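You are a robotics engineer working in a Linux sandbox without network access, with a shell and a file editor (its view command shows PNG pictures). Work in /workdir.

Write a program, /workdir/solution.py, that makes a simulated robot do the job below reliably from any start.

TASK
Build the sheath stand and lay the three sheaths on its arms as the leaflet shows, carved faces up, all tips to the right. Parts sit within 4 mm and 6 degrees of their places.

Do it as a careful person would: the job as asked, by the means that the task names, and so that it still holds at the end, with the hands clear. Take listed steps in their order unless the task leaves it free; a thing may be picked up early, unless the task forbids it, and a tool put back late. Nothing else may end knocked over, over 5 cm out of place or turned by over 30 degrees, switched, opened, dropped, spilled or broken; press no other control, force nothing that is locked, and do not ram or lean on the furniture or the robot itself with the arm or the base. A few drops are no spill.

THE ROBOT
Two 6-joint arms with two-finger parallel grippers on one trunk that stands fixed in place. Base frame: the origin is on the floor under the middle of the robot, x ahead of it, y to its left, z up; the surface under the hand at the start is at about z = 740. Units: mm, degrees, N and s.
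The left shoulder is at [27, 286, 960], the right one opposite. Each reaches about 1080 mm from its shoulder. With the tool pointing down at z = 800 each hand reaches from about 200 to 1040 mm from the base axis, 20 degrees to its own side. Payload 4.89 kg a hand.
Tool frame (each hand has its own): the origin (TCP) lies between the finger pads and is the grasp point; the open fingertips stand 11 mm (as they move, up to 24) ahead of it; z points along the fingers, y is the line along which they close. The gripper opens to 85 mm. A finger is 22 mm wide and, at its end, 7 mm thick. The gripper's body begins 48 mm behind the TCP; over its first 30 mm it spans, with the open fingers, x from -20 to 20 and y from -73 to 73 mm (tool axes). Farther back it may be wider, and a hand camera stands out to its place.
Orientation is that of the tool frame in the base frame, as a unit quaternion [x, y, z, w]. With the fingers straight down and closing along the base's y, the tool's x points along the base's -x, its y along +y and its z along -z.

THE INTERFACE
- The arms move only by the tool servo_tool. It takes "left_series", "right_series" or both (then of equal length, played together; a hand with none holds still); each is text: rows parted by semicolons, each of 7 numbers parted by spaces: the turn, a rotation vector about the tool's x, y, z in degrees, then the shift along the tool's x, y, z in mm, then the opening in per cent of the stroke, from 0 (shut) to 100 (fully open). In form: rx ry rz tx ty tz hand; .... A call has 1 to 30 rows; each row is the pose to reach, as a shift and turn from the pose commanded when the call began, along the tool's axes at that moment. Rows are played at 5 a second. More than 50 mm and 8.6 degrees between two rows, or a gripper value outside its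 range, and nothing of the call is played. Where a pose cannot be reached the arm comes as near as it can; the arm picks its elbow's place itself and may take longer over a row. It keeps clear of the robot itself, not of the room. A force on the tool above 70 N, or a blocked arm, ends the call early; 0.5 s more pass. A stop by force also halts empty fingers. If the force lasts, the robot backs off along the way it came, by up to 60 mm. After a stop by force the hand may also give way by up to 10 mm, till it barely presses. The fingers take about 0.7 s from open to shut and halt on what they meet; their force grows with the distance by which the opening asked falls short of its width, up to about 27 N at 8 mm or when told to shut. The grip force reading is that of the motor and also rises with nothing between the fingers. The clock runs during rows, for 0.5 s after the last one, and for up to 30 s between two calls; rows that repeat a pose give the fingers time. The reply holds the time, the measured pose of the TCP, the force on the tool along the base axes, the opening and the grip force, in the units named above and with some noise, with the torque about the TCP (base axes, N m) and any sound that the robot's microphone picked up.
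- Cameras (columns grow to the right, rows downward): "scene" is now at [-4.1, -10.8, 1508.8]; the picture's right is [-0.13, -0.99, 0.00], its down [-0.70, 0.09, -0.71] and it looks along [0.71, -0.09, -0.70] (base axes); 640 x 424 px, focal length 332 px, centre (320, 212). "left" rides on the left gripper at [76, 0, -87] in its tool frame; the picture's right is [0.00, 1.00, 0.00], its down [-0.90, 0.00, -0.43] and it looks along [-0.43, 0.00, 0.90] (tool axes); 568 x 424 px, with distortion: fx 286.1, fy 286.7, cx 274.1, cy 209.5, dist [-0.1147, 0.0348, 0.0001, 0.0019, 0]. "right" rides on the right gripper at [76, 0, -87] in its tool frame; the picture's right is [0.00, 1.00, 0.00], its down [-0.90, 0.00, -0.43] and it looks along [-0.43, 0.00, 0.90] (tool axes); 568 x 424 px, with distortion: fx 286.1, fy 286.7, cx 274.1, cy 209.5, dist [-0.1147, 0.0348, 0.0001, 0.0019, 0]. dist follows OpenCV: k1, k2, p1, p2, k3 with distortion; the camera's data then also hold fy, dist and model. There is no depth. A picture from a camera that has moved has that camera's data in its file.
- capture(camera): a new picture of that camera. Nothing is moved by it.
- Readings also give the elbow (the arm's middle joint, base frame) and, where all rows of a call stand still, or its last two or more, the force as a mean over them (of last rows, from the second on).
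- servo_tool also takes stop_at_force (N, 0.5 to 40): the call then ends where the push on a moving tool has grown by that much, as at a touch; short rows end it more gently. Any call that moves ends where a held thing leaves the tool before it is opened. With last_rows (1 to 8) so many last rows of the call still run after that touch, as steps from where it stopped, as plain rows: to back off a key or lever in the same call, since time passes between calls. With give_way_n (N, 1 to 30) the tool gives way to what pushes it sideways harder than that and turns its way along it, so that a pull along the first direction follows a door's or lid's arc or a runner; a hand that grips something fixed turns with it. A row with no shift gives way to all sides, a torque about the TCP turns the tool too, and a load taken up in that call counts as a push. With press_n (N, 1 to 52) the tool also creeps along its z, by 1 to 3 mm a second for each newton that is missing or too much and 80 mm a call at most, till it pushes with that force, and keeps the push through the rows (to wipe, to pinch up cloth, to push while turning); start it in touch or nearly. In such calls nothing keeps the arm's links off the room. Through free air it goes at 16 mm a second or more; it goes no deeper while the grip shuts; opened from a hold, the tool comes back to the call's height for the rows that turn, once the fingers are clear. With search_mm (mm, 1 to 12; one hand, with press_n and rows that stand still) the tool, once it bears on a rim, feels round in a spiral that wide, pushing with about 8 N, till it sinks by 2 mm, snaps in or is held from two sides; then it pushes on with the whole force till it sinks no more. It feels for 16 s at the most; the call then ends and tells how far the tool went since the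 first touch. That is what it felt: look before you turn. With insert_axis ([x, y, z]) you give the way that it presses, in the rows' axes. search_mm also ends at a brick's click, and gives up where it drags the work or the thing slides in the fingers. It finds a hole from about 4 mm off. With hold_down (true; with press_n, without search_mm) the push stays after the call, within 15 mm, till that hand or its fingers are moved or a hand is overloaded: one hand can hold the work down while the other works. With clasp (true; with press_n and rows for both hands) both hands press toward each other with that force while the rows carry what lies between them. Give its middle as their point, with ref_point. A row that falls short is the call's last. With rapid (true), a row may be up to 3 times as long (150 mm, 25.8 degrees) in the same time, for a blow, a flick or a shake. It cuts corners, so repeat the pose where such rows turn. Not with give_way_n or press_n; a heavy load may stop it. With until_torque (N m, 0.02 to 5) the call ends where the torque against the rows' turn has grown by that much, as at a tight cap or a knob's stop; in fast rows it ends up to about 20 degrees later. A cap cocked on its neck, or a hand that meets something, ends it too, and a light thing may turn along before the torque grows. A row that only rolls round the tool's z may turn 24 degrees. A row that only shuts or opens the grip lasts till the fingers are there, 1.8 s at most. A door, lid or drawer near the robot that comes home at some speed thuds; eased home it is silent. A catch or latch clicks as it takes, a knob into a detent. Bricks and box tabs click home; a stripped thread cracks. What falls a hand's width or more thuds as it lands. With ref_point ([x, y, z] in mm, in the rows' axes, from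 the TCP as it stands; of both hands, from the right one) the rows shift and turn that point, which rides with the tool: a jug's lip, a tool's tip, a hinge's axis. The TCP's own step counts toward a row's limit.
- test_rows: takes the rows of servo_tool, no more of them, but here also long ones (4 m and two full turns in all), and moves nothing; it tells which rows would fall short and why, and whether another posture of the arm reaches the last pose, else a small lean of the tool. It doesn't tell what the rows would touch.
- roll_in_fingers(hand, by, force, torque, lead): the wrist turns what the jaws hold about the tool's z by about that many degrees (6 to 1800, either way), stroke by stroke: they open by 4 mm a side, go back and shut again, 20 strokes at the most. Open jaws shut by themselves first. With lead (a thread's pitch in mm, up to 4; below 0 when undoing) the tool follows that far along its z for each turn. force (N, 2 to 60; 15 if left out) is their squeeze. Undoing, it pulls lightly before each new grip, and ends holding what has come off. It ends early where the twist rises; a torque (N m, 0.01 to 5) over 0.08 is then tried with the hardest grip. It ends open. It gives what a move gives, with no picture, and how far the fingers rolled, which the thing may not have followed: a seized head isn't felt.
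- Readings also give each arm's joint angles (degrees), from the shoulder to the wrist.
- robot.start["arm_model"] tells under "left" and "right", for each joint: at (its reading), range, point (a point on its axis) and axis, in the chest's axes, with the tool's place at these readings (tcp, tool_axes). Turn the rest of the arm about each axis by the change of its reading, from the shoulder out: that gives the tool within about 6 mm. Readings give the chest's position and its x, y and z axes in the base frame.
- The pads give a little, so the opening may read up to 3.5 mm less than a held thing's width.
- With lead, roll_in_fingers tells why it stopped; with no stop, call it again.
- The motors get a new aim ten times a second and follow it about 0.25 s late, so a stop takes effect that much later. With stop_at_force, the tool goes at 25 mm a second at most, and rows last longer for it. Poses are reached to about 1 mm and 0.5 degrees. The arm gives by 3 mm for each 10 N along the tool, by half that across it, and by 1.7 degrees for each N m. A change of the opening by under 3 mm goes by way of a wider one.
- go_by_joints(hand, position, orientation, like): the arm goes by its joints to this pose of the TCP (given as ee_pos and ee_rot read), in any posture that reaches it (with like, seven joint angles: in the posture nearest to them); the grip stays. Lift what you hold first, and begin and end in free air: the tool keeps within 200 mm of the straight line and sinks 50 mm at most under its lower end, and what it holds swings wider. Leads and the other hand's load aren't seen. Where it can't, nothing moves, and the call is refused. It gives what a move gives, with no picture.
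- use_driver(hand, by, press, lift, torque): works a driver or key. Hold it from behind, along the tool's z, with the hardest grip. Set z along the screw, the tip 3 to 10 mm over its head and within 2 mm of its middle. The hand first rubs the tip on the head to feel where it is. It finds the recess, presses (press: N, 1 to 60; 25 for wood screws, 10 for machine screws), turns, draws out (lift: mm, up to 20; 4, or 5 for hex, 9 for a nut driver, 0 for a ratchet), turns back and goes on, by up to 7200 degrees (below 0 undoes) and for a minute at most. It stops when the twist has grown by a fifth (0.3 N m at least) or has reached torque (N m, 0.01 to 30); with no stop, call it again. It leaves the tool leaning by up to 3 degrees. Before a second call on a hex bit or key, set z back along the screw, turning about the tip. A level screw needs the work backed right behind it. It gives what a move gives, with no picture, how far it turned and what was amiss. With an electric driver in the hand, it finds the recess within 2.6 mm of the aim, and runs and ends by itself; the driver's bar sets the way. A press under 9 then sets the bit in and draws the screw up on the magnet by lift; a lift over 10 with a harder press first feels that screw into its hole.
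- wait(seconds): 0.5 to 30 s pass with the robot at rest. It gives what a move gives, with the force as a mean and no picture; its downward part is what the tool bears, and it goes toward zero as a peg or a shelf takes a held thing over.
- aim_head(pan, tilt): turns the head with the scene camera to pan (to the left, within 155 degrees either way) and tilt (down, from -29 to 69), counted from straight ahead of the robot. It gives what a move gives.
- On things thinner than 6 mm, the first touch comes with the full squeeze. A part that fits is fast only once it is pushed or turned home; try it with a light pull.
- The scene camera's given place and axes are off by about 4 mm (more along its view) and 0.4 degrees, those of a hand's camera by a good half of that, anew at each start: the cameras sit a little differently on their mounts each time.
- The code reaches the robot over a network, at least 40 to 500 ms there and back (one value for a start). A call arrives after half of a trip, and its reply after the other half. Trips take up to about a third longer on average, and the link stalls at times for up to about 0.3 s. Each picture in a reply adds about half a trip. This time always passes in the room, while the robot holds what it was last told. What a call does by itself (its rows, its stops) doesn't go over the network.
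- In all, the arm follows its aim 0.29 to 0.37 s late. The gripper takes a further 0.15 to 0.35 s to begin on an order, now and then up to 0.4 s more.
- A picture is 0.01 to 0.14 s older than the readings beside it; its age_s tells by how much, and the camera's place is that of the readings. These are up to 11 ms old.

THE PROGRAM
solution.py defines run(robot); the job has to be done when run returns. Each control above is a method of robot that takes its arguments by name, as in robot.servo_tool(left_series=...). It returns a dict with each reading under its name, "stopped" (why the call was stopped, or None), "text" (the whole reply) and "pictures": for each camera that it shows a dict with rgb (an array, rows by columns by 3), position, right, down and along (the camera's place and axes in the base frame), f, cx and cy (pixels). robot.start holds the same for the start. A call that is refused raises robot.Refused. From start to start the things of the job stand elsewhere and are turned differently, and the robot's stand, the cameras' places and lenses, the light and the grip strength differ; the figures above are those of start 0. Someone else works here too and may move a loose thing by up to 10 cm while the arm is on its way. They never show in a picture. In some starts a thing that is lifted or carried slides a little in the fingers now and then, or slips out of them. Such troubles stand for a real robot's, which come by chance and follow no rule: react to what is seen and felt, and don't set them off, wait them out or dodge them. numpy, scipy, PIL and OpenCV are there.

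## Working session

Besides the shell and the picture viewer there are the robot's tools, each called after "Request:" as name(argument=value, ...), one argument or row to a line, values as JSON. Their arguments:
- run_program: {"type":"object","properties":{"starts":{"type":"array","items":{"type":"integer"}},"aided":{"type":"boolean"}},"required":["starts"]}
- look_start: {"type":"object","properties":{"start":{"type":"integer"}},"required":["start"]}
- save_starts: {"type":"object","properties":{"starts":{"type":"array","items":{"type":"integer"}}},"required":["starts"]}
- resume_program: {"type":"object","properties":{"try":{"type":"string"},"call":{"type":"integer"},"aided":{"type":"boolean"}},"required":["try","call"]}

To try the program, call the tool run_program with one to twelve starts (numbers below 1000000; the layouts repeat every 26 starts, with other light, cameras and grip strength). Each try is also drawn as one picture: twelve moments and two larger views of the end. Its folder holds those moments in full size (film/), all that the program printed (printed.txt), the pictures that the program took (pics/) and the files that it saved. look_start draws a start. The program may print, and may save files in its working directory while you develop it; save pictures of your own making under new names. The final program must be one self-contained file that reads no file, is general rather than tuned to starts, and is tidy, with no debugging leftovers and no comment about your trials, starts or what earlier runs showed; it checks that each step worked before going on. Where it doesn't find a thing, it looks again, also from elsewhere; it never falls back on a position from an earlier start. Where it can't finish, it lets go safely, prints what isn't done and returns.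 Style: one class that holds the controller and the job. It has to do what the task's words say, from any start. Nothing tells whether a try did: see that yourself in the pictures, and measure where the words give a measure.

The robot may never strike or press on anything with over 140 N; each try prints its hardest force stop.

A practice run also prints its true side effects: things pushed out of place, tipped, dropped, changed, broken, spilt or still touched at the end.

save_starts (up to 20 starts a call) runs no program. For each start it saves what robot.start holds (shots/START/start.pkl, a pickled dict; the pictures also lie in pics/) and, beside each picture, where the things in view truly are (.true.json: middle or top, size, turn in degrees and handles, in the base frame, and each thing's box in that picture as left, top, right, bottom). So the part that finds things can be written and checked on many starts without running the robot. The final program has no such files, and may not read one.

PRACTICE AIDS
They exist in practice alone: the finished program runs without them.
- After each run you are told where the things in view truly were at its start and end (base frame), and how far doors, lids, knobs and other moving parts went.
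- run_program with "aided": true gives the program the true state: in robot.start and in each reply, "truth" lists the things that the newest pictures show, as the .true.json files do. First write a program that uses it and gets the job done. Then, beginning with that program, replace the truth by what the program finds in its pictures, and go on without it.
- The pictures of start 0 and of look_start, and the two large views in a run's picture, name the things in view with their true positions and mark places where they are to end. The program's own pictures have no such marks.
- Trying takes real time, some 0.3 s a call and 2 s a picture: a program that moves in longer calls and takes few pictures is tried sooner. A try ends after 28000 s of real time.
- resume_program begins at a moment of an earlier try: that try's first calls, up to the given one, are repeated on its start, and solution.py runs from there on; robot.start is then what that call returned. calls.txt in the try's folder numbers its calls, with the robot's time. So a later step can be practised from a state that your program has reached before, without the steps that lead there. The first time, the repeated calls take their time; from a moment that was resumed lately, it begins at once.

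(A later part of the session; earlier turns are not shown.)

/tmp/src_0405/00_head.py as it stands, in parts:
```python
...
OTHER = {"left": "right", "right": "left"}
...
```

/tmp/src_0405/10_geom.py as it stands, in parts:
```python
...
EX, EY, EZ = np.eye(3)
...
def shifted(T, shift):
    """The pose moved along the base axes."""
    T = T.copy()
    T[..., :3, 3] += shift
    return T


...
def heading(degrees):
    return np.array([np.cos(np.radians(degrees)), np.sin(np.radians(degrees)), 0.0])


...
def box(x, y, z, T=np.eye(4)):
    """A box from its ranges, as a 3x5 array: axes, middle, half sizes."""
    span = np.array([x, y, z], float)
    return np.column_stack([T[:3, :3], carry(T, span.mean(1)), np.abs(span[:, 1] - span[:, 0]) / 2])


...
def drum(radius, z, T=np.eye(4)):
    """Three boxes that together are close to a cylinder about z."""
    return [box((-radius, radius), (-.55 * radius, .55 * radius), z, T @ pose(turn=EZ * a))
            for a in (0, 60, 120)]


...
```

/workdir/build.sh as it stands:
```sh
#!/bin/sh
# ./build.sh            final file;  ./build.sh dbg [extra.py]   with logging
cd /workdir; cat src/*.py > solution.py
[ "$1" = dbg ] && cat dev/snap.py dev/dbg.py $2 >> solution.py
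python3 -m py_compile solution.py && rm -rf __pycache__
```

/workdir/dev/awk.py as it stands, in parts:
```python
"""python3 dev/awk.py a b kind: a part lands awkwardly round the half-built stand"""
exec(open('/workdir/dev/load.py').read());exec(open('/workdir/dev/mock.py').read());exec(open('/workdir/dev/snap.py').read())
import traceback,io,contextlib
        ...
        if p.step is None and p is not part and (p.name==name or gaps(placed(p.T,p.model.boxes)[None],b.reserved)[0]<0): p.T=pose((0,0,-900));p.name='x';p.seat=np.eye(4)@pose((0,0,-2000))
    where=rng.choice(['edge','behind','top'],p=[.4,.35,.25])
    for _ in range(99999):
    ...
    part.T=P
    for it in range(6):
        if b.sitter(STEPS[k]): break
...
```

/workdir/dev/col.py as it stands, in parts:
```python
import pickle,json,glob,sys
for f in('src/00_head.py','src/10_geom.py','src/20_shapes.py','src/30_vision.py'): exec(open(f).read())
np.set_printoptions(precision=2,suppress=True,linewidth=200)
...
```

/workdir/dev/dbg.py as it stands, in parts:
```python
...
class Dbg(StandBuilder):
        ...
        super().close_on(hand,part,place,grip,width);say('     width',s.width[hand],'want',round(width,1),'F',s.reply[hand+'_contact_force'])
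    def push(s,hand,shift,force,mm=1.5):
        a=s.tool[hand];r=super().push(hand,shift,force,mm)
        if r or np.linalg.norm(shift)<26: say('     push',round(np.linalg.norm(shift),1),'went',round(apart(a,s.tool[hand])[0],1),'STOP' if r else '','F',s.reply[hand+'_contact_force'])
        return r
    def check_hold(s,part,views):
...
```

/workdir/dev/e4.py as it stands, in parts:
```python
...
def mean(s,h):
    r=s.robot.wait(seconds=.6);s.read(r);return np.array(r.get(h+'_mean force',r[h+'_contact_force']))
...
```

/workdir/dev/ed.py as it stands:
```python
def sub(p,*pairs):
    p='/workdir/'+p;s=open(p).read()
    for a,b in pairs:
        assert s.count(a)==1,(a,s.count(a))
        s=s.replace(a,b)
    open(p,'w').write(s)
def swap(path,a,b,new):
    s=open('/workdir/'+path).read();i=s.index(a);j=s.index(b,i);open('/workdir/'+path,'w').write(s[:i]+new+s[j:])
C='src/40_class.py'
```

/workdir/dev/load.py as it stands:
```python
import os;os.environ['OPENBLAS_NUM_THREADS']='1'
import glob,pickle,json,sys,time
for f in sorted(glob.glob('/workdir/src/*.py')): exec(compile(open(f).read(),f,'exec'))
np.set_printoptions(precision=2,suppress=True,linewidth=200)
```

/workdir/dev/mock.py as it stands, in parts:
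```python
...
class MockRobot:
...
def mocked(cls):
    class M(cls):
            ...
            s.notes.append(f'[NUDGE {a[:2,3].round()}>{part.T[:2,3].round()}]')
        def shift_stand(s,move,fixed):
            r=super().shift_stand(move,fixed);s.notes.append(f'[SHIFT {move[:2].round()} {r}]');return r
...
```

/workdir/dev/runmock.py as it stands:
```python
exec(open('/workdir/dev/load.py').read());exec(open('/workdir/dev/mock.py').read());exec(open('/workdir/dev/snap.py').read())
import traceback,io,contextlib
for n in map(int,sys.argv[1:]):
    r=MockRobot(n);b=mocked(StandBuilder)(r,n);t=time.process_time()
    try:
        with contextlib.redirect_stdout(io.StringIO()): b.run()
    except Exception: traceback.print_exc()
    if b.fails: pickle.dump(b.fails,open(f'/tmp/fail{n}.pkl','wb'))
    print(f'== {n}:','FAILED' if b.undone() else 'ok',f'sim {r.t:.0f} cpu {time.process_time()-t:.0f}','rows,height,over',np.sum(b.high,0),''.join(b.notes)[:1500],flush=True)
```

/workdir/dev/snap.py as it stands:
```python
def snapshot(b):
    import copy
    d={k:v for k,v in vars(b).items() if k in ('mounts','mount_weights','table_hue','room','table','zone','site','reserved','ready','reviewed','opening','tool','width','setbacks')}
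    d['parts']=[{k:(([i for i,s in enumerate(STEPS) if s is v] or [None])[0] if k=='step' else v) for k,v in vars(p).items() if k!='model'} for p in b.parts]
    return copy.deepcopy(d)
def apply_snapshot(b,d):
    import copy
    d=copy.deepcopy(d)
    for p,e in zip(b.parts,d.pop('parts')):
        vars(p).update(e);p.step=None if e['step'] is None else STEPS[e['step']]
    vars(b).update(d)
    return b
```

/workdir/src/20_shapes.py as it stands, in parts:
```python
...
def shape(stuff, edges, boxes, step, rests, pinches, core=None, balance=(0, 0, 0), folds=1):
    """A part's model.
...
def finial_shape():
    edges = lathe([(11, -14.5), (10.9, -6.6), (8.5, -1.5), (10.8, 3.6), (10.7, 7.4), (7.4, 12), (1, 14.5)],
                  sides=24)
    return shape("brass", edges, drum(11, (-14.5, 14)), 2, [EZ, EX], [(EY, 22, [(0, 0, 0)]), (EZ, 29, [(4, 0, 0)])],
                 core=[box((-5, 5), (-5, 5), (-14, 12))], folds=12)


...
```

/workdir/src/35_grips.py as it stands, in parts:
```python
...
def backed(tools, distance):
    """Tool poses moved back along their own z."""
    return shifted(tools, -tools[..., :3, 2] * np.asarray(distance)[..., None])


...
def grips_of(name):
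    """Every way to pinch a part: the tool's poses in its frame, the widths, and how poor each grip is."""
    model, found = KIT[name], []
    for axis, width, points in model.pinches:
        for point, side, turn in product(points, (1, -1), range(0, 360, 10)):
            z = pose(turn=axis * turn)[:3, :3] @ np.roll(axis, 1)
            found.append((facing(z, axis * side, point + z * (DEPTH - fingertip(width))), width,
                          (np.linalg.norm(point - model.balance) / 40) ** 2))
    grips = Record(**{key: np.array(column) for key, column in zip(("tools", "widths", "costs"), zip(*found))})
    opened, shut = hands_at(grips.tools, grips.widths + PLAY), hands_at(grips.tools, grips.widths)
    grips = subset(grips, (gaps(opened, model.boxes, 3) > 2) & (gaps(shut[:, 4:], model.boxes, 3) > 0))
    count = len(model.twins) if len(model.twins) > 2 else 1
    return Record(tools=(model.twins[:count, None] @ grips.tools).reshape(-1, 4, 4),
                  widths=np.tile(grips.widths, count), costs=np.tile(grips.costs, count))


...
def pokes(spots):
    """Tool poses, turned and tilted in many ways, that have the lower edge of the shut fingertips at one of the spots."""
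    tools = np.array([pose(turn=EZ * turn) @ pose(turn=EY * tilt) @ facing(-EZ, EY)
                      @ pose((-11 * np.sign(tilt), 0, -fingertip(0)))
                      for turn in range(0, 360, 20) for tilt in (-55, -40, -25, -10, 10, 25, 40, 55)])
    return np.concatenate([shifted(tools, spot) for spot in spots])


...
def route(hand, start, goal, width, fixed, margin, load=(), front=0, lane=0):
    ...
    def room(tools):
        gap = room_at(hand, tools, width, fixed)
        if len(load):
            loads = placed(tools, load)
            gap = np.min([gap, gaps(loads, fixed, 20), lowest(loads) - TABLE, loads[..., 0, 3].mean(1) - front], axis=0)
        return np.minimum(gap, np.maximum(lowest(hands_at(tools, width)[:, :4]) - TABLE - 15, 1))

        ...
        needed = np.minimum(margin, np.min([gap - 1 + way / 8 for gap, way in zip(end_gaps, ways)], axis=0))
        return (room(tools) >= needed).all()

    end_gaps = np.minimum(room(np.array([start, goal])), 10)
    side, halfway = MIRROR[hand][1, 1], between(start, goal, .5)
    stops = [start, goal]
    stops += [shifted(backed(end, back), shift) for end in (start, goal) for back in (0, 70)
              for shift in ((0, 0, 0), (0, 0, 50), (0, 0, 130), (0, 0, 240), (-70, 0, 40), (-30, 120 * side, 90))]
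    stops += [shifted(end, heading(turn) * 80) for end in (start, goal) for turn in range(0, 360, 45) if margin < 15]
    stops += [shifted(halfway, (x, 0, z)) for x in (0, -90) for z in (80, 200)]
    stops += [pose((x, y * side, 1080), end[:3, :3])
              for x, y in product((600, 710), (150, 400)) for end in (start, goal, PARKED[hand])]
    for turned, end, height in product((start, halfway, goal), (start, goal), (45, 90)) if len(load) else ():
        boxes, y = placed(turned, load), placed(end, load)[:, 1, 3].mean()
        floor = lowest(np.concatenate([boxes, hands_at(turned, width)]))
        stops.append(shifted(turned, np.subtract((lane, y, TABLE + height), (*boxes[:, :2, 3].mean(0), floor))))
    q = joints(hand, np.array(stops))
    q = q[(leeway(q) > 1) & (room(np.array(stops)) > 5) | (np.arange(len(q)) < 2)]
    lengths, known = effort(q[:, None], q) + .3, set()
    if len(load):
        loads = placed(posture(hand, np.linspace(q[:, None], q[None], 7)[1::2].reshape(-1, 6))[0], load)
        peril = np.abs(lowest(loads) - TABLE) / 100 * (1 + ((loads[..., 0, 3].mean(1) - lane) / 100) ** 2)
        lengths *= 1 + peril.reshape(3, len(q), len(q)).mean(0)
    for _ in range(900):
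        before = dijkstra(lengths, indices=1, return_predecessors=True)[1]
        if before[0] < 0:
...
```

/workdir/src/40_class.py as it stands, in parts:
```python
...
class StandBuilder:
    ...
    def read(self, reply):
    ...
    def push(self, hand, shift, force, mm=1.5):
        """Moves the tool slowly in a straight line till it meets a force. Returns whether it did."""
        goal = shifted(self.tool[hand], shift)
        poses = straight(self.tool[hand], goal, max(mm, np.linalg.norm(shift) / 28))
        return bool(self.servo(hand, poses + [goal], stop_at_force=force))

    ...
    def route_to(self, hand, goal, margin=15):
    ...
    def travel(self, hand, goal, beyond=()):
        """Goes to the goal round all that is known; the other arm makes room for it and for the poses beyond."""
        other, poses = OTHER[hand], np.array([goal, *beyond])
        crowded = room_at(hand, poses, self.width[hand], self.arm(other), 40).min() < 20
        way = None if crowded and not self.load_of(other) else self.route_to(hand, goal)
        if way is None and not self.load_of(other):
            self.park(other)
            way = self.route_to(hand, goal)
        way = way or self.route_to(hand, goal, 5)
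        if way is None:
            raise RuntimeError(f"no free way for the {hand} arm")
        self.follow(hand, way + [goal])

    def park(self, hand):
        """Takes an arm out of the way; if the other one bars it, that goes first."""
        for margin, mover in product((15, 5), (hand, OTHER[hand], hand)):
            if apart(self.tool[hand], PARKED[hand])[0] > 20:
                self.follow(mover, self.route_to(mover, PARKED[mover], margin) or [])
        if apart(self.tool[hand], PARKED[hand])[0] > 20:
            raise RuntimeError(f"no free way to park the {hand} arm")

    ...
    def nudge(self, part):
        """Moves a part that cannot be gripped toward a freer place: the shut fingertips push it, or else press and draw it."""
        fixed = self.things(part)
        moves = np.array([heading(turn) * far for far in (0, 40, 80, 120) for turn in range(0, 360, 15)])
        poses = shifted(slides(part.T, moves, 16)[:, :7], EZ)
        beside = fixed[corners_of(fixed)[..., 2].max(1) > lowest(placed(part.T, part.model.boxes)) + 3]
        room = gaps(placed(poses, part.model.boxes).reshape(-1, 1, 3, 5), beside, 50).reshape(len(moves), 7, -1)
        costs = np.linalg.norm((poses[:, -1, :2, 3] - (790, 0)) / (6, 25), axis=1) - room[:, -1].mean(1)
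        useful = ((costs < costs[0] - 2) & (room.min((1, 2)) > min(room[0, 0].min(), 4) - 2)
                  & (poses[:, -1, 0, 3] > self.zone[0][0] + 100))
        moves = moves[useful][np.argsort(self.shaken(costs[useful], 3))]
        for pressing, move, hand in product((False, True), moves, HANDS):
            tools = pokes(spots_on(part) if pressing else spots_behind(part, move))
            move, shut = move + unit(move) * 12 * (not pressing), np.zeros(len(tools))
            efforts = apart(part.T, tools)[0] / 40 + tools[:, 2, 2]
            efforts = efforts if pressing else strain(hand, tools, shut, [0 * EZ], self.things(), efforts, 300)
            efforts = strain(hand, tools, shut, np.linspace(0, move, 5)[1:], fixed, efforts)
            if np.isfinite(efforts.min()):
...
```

```bash
cd /workdir; cat > /tmp/e.py <<'EOF'
exec(open('/workdir/dev/ed.py').read())
G='src/35_grips.py'
sub('src/20_shapes.py',('''    return shape("brass", edges, drum(11, (-14.5, 14)), 2, [EZ, EX], [(EY, 22, [(0, 0, 0)]), (EZ, 29, [(4, 0, 0)])],
                 core=[box((-5, 5), (-5, 5), (-14, 12))], folds=12)''','''    pinches = [(EY, 22, [(0, 0, 0)]), (EZ, 29, [(4, 0, 0)])]
    pinches += [(np.roll(heading(slant), 1), 31, [(0, 0, 0)]) for slant in (30, 60)]
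    return shape("brass", edges, drum(11, (-14.5, 14)), 2, [EZ, EX], pinches, core=[box((-5, 5), (-5, 5), (-14, 12))],
                 folds=12)'''))
sub(G,('''    for axis, width, points in model.pinches:
''','''    for axis, width, points in model.pinches:
        slanted = axis.max() < 1
'''),("@ np.roll(axis, 1)\n            found","@ (EX if slanted else np.roll(axis, 1))\n            found"),
("(np.linalg.norm(point - model.balance) / 40) ** 2))","(np.linalg.norm(point - model.balance) / 40) ** 2 + 8 * slanted))"),
("for tilt in (-55, -40, -25, -10, 10, 25, 40, 55)]","for tilt in range(-68, 69, 15)]"))
sub('dev/mock.py',("        def shift_stand(s","        def push(s,hand,shift,force,mm=1.5):\n            if force==3 and shift[2]==-30: super().push(hand,-EZ*8,force);return True\n            return super().push(hand,shift,force,mm)\n        def shift_stand(s"))
sub('dev/awk.py',("p=[.4,.35,.25])","p=[.4,.35,.25]);where=sys.argv[4] if len(sys.argv)>4 else where"),("for it in range(6):","for it in range(5):"))
EOF
python3 /tmp/e.py; (timeout 570 python3 dev/awk.py 0 24 finial top > /tmp/m1.txt 2>&1 &  timeout 570 python3 dev/awk.py 30 50 arm > /tmp/m2.txt 2>&1; wait); cut -c1-230 /tmp/m1.txt /tmp/m2.txt
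```

```text
== 0: FAILED top 9 [38.  6.] at [882. -85.] lx 1058 cpu 44 |no free way for the left arm | |no free way for the left arm | |no free way for the left arm | |no free way for the left arm | |no free way for the left arm | 
== 1: ok     top 10 [112.  36.] at [897. -26.] lx 1138 cpu 15  fin:r
== 2: ok     top 10 [ -6. -49.] at [847. -18.] lx 1044 cpu 2  fin:r
== 3: ok     top 10 [  7. -36.] at [820. -64.] lx 1076 cpu 69  fin:r(down 636,-82)|the finial had to be laid down for another grip |  fin:r
== 4: ok     top 10 [100. -55.] at [ 850. -200.] lx 1087 cpu 71  fin:r(down 672,-95)|the finial had to be laid down for another grip |  fin:r
== 5: ok     top 10 [106.  35.] at [873.   8.] lx 1046 cpu 80  fin:r(down 656,164)|the finial had to be laid down for another grip |  fin:r
== 6: ok     top 10 [ 44. -23.] at [852. -74.] lx 1107 cpu 11  fin:l
== 7: FAILED top 10 [-50.  52.] at [928. 134.] lx 1045 cpu 64 [NUDGE [928. 134.]>[928. 134.]]|| | [NUDGE [928. 134.]>[928. 134.]]|| | [NUDGE [928. 134.]>[928. 134.]]|| | [NUDGE [928. 134.]>[928. 134.]]|| | [NUDGE [928. 134.]>[928.
== 8: ok     top 10 [ 36. -54.] at [810.  65.] lx 1042 cpu 4  fin:r
== 9: FAILED top 10 [14. 55.] at [949. -54.] lx 1059 cpu 35 [NUDGE [949. -54.]>[949. -54.]]|| | [NUDGE [949. -54.]>[949. -54.]]|| | [NUDGE [949. -54.]>[949. -54.]]|| | [NUDGE [949. -54.]>[949. -54.]]|| | [NUDGE [949. -54.]>[949. -
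== 10: ok     top 10 [115. -39.] at [ 872. -178.] lx 1058 cpu 4  fin:r
== 11: ok     top 10 [ 95. -37.] at [823. -97.] lx 1053 cpu 108  fin:r(down 638,-10)|the finial had to be laid down for another grip |  fin:r
== 30: FAILED behind 3 [157.  77.] at [ 982. -257.] lx 1087 cpu 5 P[NUDGE [ 982. -257.]>[1022. -257.]]|| | [NUDGE [1022. -257.]>[1022. -257.]]|| | [NUDGE [1022. -257.]>[1022. -257.]]|| | [NUDGE [1022. -257.]>[1022. -257.]]|| | [NU
== 31: FAILED edge 6 [ 66. 113.] at [959.  27.] lx 1046 cpu 12 [NUDGE [959.  27.]>[959.  27.]]|| | [NUDGE [959.  27.]>[959.  27.]]|| | [NUDGE [959.  27.]>[959.  27.]]|| | [NUDGE [959.  27.]>[959.  27.]]|| | [NUDGE [959.  27.]>[959
== 32: ok     behind 4 [-151.  142.] at [1006.  159.] lx 1107 cpu 18  arm:l(down 667,33)|the arm had to be laid down for another grip |  arm:l>r
== 33: FAILED behind 4 [ -2. 122.] at [993.  33.] lx 1045 cpu 8 [NUDGE [993.  33.]>[993.  33.]]|| | [NUDGE [993.  33.]>[993.  33.]]|| | [NUDGE [993.  33.]>[993.  33.]]|| | [NUDGE [993.  33.]>[993.  33.]]|| | [NUDGE [993.  33.]>[99
== 34: ok     behind 3 [-31. 154.] at [1006.   92.] lx 1042 cpu 8 P[NUDGE [1006.   92.]>[972. 112.]]|| | P[NUDGE [972. 112.]>[972.  32.]]|| |  upr:l[SHIFT [-35.  20.] True]|| |  arm:r>l
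== 35: ok     edge 4 [  22. -113.] at [759. -47.] lx 1059 cpu 4  arm:l>r
== 36: ok     behind 8 [164. 134.] at [1014. -164.] lx 1058 cpu 7 P[NUDGE [1014. -164.]>[ 910. -224.]]|| |  arm:r>l
== 37: ok     edge 8 [ 85. -85.] at [789. -39.] lx 1053 cpu 2  upr:l[SHIFT [40.  0.] True]|| |  arm:r
== 38: ok     top 5 [-104.  -16.] at [850.  53.] lx 1046 cpu 10 P[NUDGE [850.  53.]>[794. 109.]]|| |  arm:l>r
== 39: ok     behind 8 [121. 125.] at [ 988. -167.] lx 1040 cpu 2  upr:l[SHIFT [ 0. 40.] True]|| |  arm:r
== 40: ok     behind 6 [ 92. 113.] at [994. -91.] lx 1043 cpu 19 P[NUDGE [994. -91.]>[ 994. -211.]]|| |  arm:r(down 678,8)|the arm had to be laid down for another grip |  arm:l>r
== 41: ok     top 6 [ 23. -33.] at [842. -23.] lx 1040 cpu 4  arm:l>r
== 42: ok     edge 3 [-67. -85.] at [796.  44.] lx 1043 cpu 5  upr:l[SHIFT [35. 20.] True]|| |  arm:l>r
== 43: ok     edge 6 [ 151. -106.] at [ 775. -267.] lx 1043 cpu 4  arm:r>l
== 44: ok     edge 7 [-46. -92.] at [819.  73.] lx 1040 cpu 1  arm:l
== 45: ok     behind 8 [-142.  130.] at [986.  55.] lx 1040 cpu 3  upr:l[SHIFT [-35. -20.] True]|| |  arm:l>r
== 46: ok     top 4 [26.  8.] at [ 901. -111.] lx 1072 cpu 7 P[NUDGE [ 901. -111.]>[ 779. -111.]]|| |  arm:r>l
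== 47: ok     top 3 [-24.  32.] at [919.  74.] lx 1053 cpu 8 P[NUDGE [919.  74.]>[786.  38.]]|| |  arm:l>r
== 48: FAILED behind 3 [-40. 167.] at [1036.   60.] lx 1055 cpu 26 [NUDGE [1036.   60.]>[1036.   60.]]|| | [NUDGE [1036.   60.]>[1036.   60.]]|| | [NUDGE [1036.   60.]>[1036.   60.]]|| | [NUDGE [1036.   60.]>[1036.   60.]]|| | [NU
== 49: ok     behind 3 [-184.   71.] at [874. 195.] lx 1041 cpu 4  arm:l>r
```

```bash
cd /workdir; cat > /tmp/e.py <<'EOF'
exec(open('/workdir/dev/ed.py').read())
G='src/35_grips.py'
sub(G,('(room(np.array(stops)) > 5)','(room(np.array(stops)) > min(margin, 5))'),
('''    stops += [shifted(end, heading(turn) * 80) for end in (start, goal) for turn in range(0, 360, 45) if margin < 15]
''','''    if margin < 15:
        stops += [shifted(end, heading(turn) * 80) for end in (start, goal) for turn in range(0, 360, 45)]
        stops += [backed(end, back) for end in (start, goal) for back in (35, 130)]
'''))
sub(C,('way = way or self.route_to(hand, goal, 5)','way = way or self.route_to(hand, goal, 5) or self.route_to(hand, goal, 1)'),
('product((15, 5), (hand, OTHER[hand], hand))','product((15, 5, 1), (hand, OTHER[hand], hand))'),
('''        costs = np.linalg.norm((poses[:, -1, :2, 3] - (790, 0)) / (6, 25), axis=1) - room[:, -1].mean(1)
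''','''        ends = poses[:, -1, :2, 3]
        costs = np.linalg.norm((ends - (790, 0)) / (6, 25), axis=1) + np.maximum(ends[:, 0] - 930, 0) - room[:, -1].mean(1)
'''),
('''        useful = ((costs < costs[0] - 2) & (room.min((1, 2)) > min(room[0, 0].min(), 4) - 2)
                  & (poses[:, -1, 0, 3] > self.zone[0][0] + 100))''','''        useful = ((costs < costs[0] - 2) & (room.min((1, 2)) > min(room[0, 0].min(), 4) - 2)
                  & (ends[:, 0] > self.zone[0][0] + 100))'''))
EOF
python3 /tmp/e.py; (timeout 400 python3 dev/awk.py 0 1 finial top > /tmp/m1.txt 2>&1 &  timeout 400 python3 dev/awk.py 30 31 arm > /tmp/m2.txt 2>&1; wait); cut -c1-230 /tmp/m1.txt /tmp/m2.txt; (timeout 400 python3 dev/runmock.py 100 101 > /tmp/m1.txt 2>&1 &  timeout 400 python3 dev/runmock.py 102 104 > /tmp/m2.txt 2>&1; wait); cut -c1-700 /tmp/m1.txt /tmp/m2.txt
```

```text
== 0: ok     top 9 [38.  6.] at [882. -85.] lx 1058 cpu 19 P[NUDGE [882. -85.]>[778. -25.]]|| |  fin:l
== 30: FAILED behind 3 [157.  77.] at [ 982. -257.] lx 1087 cpu 7 P[NUDGE [ 982. -257.]>[ 961. -335.]]|| | [NUDGE [ 961. -335.]>[ 961. -335.]]|| | [NUDGE [ 961. -335.]>[ 961. -335.]]|| | [NUDGE [ 961. -335.]>[ 961. -335.]]|| | [NU
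== 100: ok sim 609 cpu 114 rows,height,over [  467. 53380.    75.]  fin:l(down 848,465) bas:l(slid 860,40,-90 by 121 tilt 20) upr:l~>r upr:l>r rai:l arm:l arm:r arm:l arm:r arm:r arm:r fin:l fin:r dar:r10>l-40 red:r-23>l30 pal:r-23>l30
== 101: ok sim 615 cpu 92 rows,height,over [  480.   50479.82    88.  ]  arm:r(down 675,-237) bas:l(slid 860,0,-90 by -112 tilt 0) upr:l upr:l>r rai:l arm:r arm:r arm:l arm:r arm:l arm:r fin:l fin:r dar:r-23>l40 red:r-22>l40[DROP 674,-91 up[0 0 1]] red:l-22>r30 pal:r-23>l30
== 102: ok sim 575 cpu 101 rows,height,over [  456.  50399.6    66. ]  upr:l upr:l>r rai:l arm:l arm:r arm:l arm:l arm:l arm:r~(down 625,10)
   !!the arm had to be laid down for another grip ['mount']
    arm:r fin:l fin:l dar:r-23>l40 red:r-22>l40 pal:r-22>l40
== 104: ok sim 710 cpu 136 rows,height,over [  536.   53437.01    68.  ]  arm:l(down 605,-72) arm:r(down 630,-322) arm:r(down 655,-147) arm:r(down 755,-372) bas:r(slid 860,-120,-90 by 93 tilt 0) upr:l>r upr:l>r~ rai:l>r arm:r arm:r arm:r arm:r arm:l arm:r>l fin:r fin:l dar:r-23>l30 red:r10~>l-40 pal:r-23>l40
```

```bash
cd /workdir; ./build.sh dbg; wc -l solution.py
```

```text
2163 solution.py
```

Request:
run_program(
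  starts=[108,115,116,117,118,119,121,122,123,124,127,128],
)

```text
start 108: the program ran to its end; ended at 1095 s after 465 calls; force stops 0; side effects: none; picture: runs/023_start108/film.png
truly, at the start (base frame, mm): stand base middle [905.0, -100.0, 754.0], turned -90.0 degrees; stand upright middle [793.0, 119.0, 750.0], turned 92.0 degrees; brass finial middle [1032.0, 182.0, 755.0], turned -61.0 degrees; stand arm middle [712.0, 35.0, 751.0], turned 120.0 degrees; stand arm middle [706.0, -30.0, 751.0], turned -109.0 degrees; stand arm middle [795.0, -91.0, 751.0], turned 5.0 degrees; stand upright middle [810.0, 209.0, 750.0], turned 81.0 degrees; brass finial middle [1012.0, -93.0, 755.0], turned 66.0 degrees; stand arm middle [702.0, -90.0, 751.0], turned 101.0 degrees; stand arm middle [741.0, -177.0, 751.0], turned -66.0 degrees; stand arm middle [764.0, -245.0, 751.0], turned -120.0 degrees; stand rail middle [757.0, 320.0, 753.0], turned -178.0 degrees; dark finished sheath middle [943.0, -572.0, 750.0], turned -150.0 degrees; red finished sheath middle [813.0, -335.0, 750.0], turned 179.0 degrees; pale finished sheath middle [930.0, -410.0, 750.0], turned 178.0 degrees
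truly, at the end (base frame, mm): stand base middle [905.0, -100.0, 754.0], turned -90.0 degrees; stand upright middle [933.0, -25.0, 861.0], turned -90.0 degrees; brass finial middle [921.0, -24.0, 978.0], turned -64.0 degrees; stand arm middle [882.0, -26.0, 928.0], turned -88.0 degrees; stand arm middle [885.0, -24.0, 873.0], turned -91.0 degrees; stand arm middle [883.0, -175.0, 873.0], turned -90.0 degrees; stand upright middle [933.0, -175.0, 861.0], turned -90.0 degrees; brass finial middle [921.0, -175.0, 978.0], turned -123.0 degrees; stand arm middle [885.0, -175.0, 928.0], turned -90.0 degrees; stand arm middle [885.0, -175.0, 818.0], turned -91.0 degrees; stand arm middle [885.0, -24.0, 818.0], turned -91.0 degrees; stand rail middle [947.0, -100.0, 950.0], turned 90.0 degrees; dark finished sheath middle [879.0, -100.0, 829.0], turned -89.0 degrees; red finished sheath middle [881.0, -100.0, 884.0], turned -90.0 degrees; pale finished sheath middle [879.0, -100.0, 939.0], turned -90.0 degrees
.36  0.03] [0.01 0.01 0.02]
   align [968s c415 v120 cpu376] 0.69/0.5 0.77/0.3 part [-0.11  5.57  6.44] [-17.77  -0.08   0.2 ]
     push 3.1 went 1.5  F [-0.4, -0.4, 1.9]
     hold True 0.69 moved [-0.23 -0.36  0.02] [-0.02  0.02 -0.14]
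   align [972s c418 v122 cpu377] 0.69/0.5 0.75/0.3 part [-0.25  6.06  5.57] [-17.69   0.43   0.15]
   inspect [976s c422 v124 cpu378] 0.67/0.7
      red sheath True [-0.2   1.38  0.19 -0.2   1.44  0.27] [ 1.01 -0.07  0.04]
MOUNT pale sheath [  0.  -26.  184.2] [976s c422 v124 cpu378]
     carved True
  close right pale sheath [985s c424 v125 cpu385] grip [-22.     0.    14.41] [ 0.  0. -1.] [ 0. -1.  0.] 0.68/0.9 0.47/0.9 0.47/0.9 0.43/0.9 0.45/0.9 0.68/0.9
     width 38.0 want 37.1 F [-0.3, -0.3, -0.3]
     hold True 0.52 moved [-0.03  0.    0.12] [ 0.    0.08 -0.  ]
  close left pale sheath [1012s c434 v127 cpu389] grip [ 40.   -12.36   0.  ] [0. 1. 0.] [0. 0. 1.] 0.22/0.6 0.26/0.6 0.20/0.5 0.24/0.6 0.34/0.7 0.23/0.6
     width 20.2 want 19.0 F [-0.4, -0.2, 0.3]
     hold True 0.50 moved [ 0.16 -0.02 -0.  ] [ 0.02 -0.1   0.3 ]
   align [1038s c445 v129 cpu399] 0.52/0.5 0.69/0.3 0.72/0.4 part [  1.98 -65.95  29.85] [-17.8   -0.17   1.16]
     push 5.5 went 3.6 STOP F [0.8, 0.5, 0.4]
     hold True 0.62 moved [ 0.16 -0.12 -0.01] [-0.    0.01 -0.23]
   align [1051s c453 v131 cpu400] 0.62/0.9 part [0.19 5.31 5.55] [-17.9    0.4    0.09]
   inspect [1056s c457 v133 cpu401] 0.62/0.9
      pale sheath True [ 0.02  0.07  0.19  0.02 -0.08  0.27] [ 1.17 -0.06 -0.  ]
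   inspect [1078s c463 v135 cpu417] 0.55/0.9 0.39/0.9 0.55/0.9 0.48/1.0 0.24/0.9 0.19/1.0
      upright True [-0.23 -0.06 -0.01] [-0.02  0.04  0.35]
      upright True [ 0.18 -0.55 -0.  ] [-0.07  0.01  0.29]
      rail True [-0.15  0.93 -1.66 -0.15  0.76 -1.23] [ 0.64 -0.33 -0.26]
      arm True [ 1.38  0.2  -0.23] [ 0.62 -0.21 -1.09]
      arm True [-0.07  1.33 -0.37] [ 2.    0.66 -0.86]
      arm True [-0.15  0.63 -2.54] [ 0.46  0.05 -0.26]
      arm True [-0.7   0.01 -0.37] [ 2.39 -0.19  0.59]
      arm True [ 0.31 -1.52 -3.88] [ 1.02 -0.25  1.27]
      arm True [-0.84  1.11 -0.73] [1.5  1.49 0.16]
      finial True [-0.35 -0.44 -0.19] [-0.   -0.35  0.41]
      finial True [-0.12 -0.18 -0.17] [ 0.3  -0.34  0.34]
      dark sheath True [-0.15 -0.6  -0.07 -0.16  0.66  0.02] [-0.37 -0.08  0.78]
      red sheath True [-0.31  0.7  -0.08 -0.31  0.91 -0.09] [0.91 0.   0.  ]
      pale sheath True [-0.25 -0.39 -0.18 -0.25 -0.52  0.01] [ 0.54 -0.15 -0.24]
The stand is built.

start 115: the program ran to its end; ended at 1008 s after 427 calls; force stops 0; side effects: none; picture: runs/023_start115/film.png
truly, at the start (base frame, mm): stand base middle [891.0, 20.0, 754.0], turned -41.0 degrees; stand upright middle [745.0, 218.0, 750.0], turned 99.0 degrees; brass finial middle [677.0, 397.0, 755.0], turned -88.0 degrees; stand arm middle [690.0, 135.0, 751.0], turned -42.0 degrees; stand arm middle [666.0, 73.0, 751.0], turned -88.0 degrees; stand arm middle [656.0, 11.0, 751.0], turned -89.0 degrees; stand upright middle [763.0, 296.0, 750.0], turned 81.0 degrees; brass finial middle [976.0, 270.0, 755.0], turned 76.0 degrees; stand arm middle [664.0, -22.0, 751.0], turned -86.0 degrees; stand arm middle [675.0, -93.0, 751.0], turned -173.0 degrees; stand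 arm middle [640.0, -162.0, 751.0], turned -6.0 degrees; stand rail middle [870.0, 492.0, 753.0], turned -113.0 degrees; dark finished sheath middle [833.0, -405.0, 750.0], turned -162.0 degrees; red finished sheath middle [800.0, -183.0, 750.0], turned -177.0 degrees; pale finished sheath middle [746.0, -275.0, 750.0], turned -175.0 degrees
truly, at the end (base frame, mm): stand base middle [860.0, 21.0, 754.0], turned -89.0 degrees; stand upright middle [888.0, 96.0, 861.0], turned -90.0 degrees; brass finial middle [875.0, 96.0, 978.0], turned -108.0 degrees; stand arm middle [840.0, -54.0, 818.0], turned -90.0 degrees; stand arm middle [839.0, 95.0, 873.0], turned -90.0 degrees; stand arm middle [839.0, 95.0, 928.0], turned -89.0 degrees; stand upright middle [889.0, -54.0, 861.0], turned -89.0 degrees; brass finial middle [876.0, -54.0, 978.0], turned 75.0 degrees; stand arm middle [840.0, -54.0, 928.0], turned -89.0 degrees; stand arm middle [839.0, 95.0, 818.0], turned -90.0 degrees; stand arm middle [840.0, -55.0, 873.0], turned -88.0 degrees; stand rail middle [902.0, 21.0, 950.0], turned 91.0 degrees; dark finished sheath middle [834.0, 20.0, 829.0], turned -89.0 degrees; red finished sheath middle [835.0, 22.0, 884.0], turned -88.0 degrees; pale finished sheath middle [833.0, 21.0, 939.0], turned -90.0 degrees
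6 -0.47]
   align [872s c370 v113 cpu437] 0.73/0.7 0.80/0.4 0.85/0.3 part [ -0.71 -66.48  27.47] [-18.13  -0.55   0.13]
     push 5.1 went 3.3 STOP F [0.2, -0.3, 0.7]
     hold True 0.68 moved [-0.04 -0.15 -0.03] [-0.03 -0.1  -0.16]
   align [885s c380 v115 cpu438] 0.68/0.5 0.83/0.3 part [-1.46  5.8   5.74] [-18.19  -0.06   0.84]
   inspect [890s c384 v117 cpu440] 0.71/1.0
      red sheath True [-1.   -0.48  0.5  -1.03  1.63  0.39] [1.56 0.13 1.62]
MOUNT pale sheath [  0.  -26.  184.2] [890s c384 v117 cpu440]
     carved True
     carved True
  close right pale sheath [912s c388 v119 cpu459] grip [-24.82   0.    15.97] [ 0.17  0.   -0.98] [ 0. -1.  0.] 0.67/0.9 0.51/0.9 0.51/0.9 0.50/0.9 0.48/0.9 0.67/0.9
     width 37.9 want 37.1 F [0.1, -1.6, -0.1]
     hold True 0.56 moved [-0.26 -0.03 -0.34] [ 0.01 -0.21  0.1 ]
  close left pale sheath [938s c398 v121 cpu462] grip [ 30.   -12.36   0.  ] [0. 1. 0.] [0. 0. 1.] 0.23/0.7 0.28/0.7 0.22/0.6 0.21/0.6 0.41/0.7 0.25/0.7
     width 20.2 want 19.0 F [-0.6, -0.9, -0.2]
     hold True 0.67 moved [-0.29  0.1  -0.07] [ 0.02 -0.07  0.11]
   align [963s c408 v123 cpu470] 0.67/0.9 0.79/0.4 0.76/0.3 part [ -1.54 -66.83  30.5 ] [-18.03  -0.12   0.42]
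     push 5.4 went 3.4 STOP F [-0.3, 1.0, 0.5]
     hold True 0.63 moved [ 0.03 -0.28 -0.03] [-0.04 -0.06 -0.03]
   align [972s c415 v125 cpu471] 0.64/0.7 part [0.09 5.2  5.65] [-17.75   0.23   0.41]
   inspect [977s c419 v127 cpu472] 0.65/0.9
      pale sheath True [-0.13 -0.29  0.18 -0.13 -0.69  0.23] [ 1.25 -0.02 -0.3 ]
   inspect [996s c425 v129 cpu481] 0.58/0.9 0.36/0.9 0.57/0.9 0.55/0.9 0.29/0.9 0.33/0.9
      upright True [-0.28 -0.23 -0.02] [0.04 0.01 0.09]
      upright True [-0.95 -0.6  -0.02] [-0.06  0.07  0.07]
      rail True [ 0.19 -0.35 -0.41  0.19 -0.5  -0.57] [-0.73  0.1  -0.17]
      arm True [0.06 1.03 0.31] [ 2.05 -0.22  0.11]
      arm True [ 0.25  1.67 -0.21] [ 2.07 -0.03 -0.51]
      arm True [ 0.06  1.14 -0.12] [ 1.64  0.08 -0.32]
      arm True [ 0.1   1.39 -0.57] [1.81 0.5  0.83]
      arm True [-0.04  1.4  -1.19] [ 0.03 -0.96 -0.14]
      arm True [-0.31  1.58 -0.75] [1.71 0.68 0.2 ]
      finial True [-0.31 -0.09  0.19] [0.22 0.51 0.17]
      finial True [-0.15 -0.07 -0.33] [0.16 0.34 0.15]
      dark sheath True [ 0.31 -0.17  0.17  0.31 -0.26  0.32] [ 0.37 -0.1  -0.2 ]
      red sheath True [-1.32  0.08  0.47 -1.34  2.14  0.55] [ 0.57 -0.03  1.48]
      pale sheath True [-0.03 -0.05  0.18 -0.03 -0.28  0.18] [ 1.32  0.02 -0.23]
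The stand is built.

start 116: the program ran to its end; ended at 1313 s after 491 calls; force stops 0; side effects: none; picture: runs/023_start116/film.png
truly, at the start (base frame, mm): stand base middle [930.0, 26.0, 754.0], turned 104.0 degrees; stand upright middle [721.0, 219.0, 750.0], turned 93.0 degrees; brass finial middle [742.0, 482.0, 755.0], turned -113.0 degrees; stand arm middle [624.0, 128.0, 751.0], turned -80.0 degrees; stand arm middle [752.0, 136.0, 751.0], turned -85.0 degrees; stand arm middle [769.0, 8.0, 751.0], turned -121.0 degrees; stand upright middle [745.0, 322.0, 750.0], turned 92.0 degrees; brass finial middle [960.0, 367.0, 755.0], turned 27.0 degrees; stand arm middle [631.0, 7.0, 751.0], turned 164.0 degrees; stand arm middle [727.0, -52.0, 751.0], turned -107.0 degrees; stand arm middle [735.0, -169.0, 751.0], turned 174.0 degrees; stand rail middle [745.0, 402.0, 753.0], turned 5.0 degrees; dark finished sheath middle [884.0, -458.0, 750.0], turned -35.0 degrees; red finished sheath middle [895.0, -201.0, 750.0], turned 179.0 degrees; pale finished sheath middle [763.0, -273.0, 750.0], turned -180.0 degrees
truly, at the end (base frame, mm): stand base middle [828.0, 101.0, 754.0], turned -90.0 degrees; stand upright middle [856.0, 176.0, 861.0], turned -90.0 degrees; brass finial middle [844.0, 177.0, 978.0], turned -114.0 degrees; stand arm middle [807.0, 177.0, 873.0], turned -91.0 degrees; stand arm middle [807.0, 176.0, 928.0], turned -89.0 degrees; stand arm middle [806.0, 26.0, 873.0], turned -90.0 degrees; stand upright middle [855.0, 26.0, 861.0], turned -90.0 degrees; brass finial middle [843.0, 26.0, 978.0], turned 29.0 degrees; stand arm middle [806.0, 176.0, 818.0], turned -89.0 degrees; stand arm middle [805.0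, 26.0, 818.0], turned -90.0 degrees; stand arm middle [807.0, 27.0, 928.0], turned -92.0 degrees; stand rail middle [870.0, 102.0, 950.0], turned 90.0 degrees; dark finished sheath middle [801.0, 102.0, 828.0], turned -90.0 degrees; red finished sheath middle [801.0, 102.0, 884.0], turned -88.0 degrees; pale finished sheath middle [802.0, 102.0, 939.0], turned -90.0 degrees
1]
   align [1128s c435 v122 cpu360] 0.69/0.7 0.82/0.4 0.74/0.4 part [ -2.08 -67.81  28.2 ] [-18.08  -0.37   0.7 ]
     push 5.6 went 3.5 STOP F [-0.6, -0.2, 0.4]
     hold True 0.68 moved [-0.08  0.13 -0.02] [-0.05 -0.02 -0.12]
   align [1141s c443 v124 cpu362] 0.69/0.5 0.86/0.3 part [-0.74  5.24  5.72] [-17.83   0.04   0.46]
   inspect [1147s c447 v126 cpu363] 0.71/0.8
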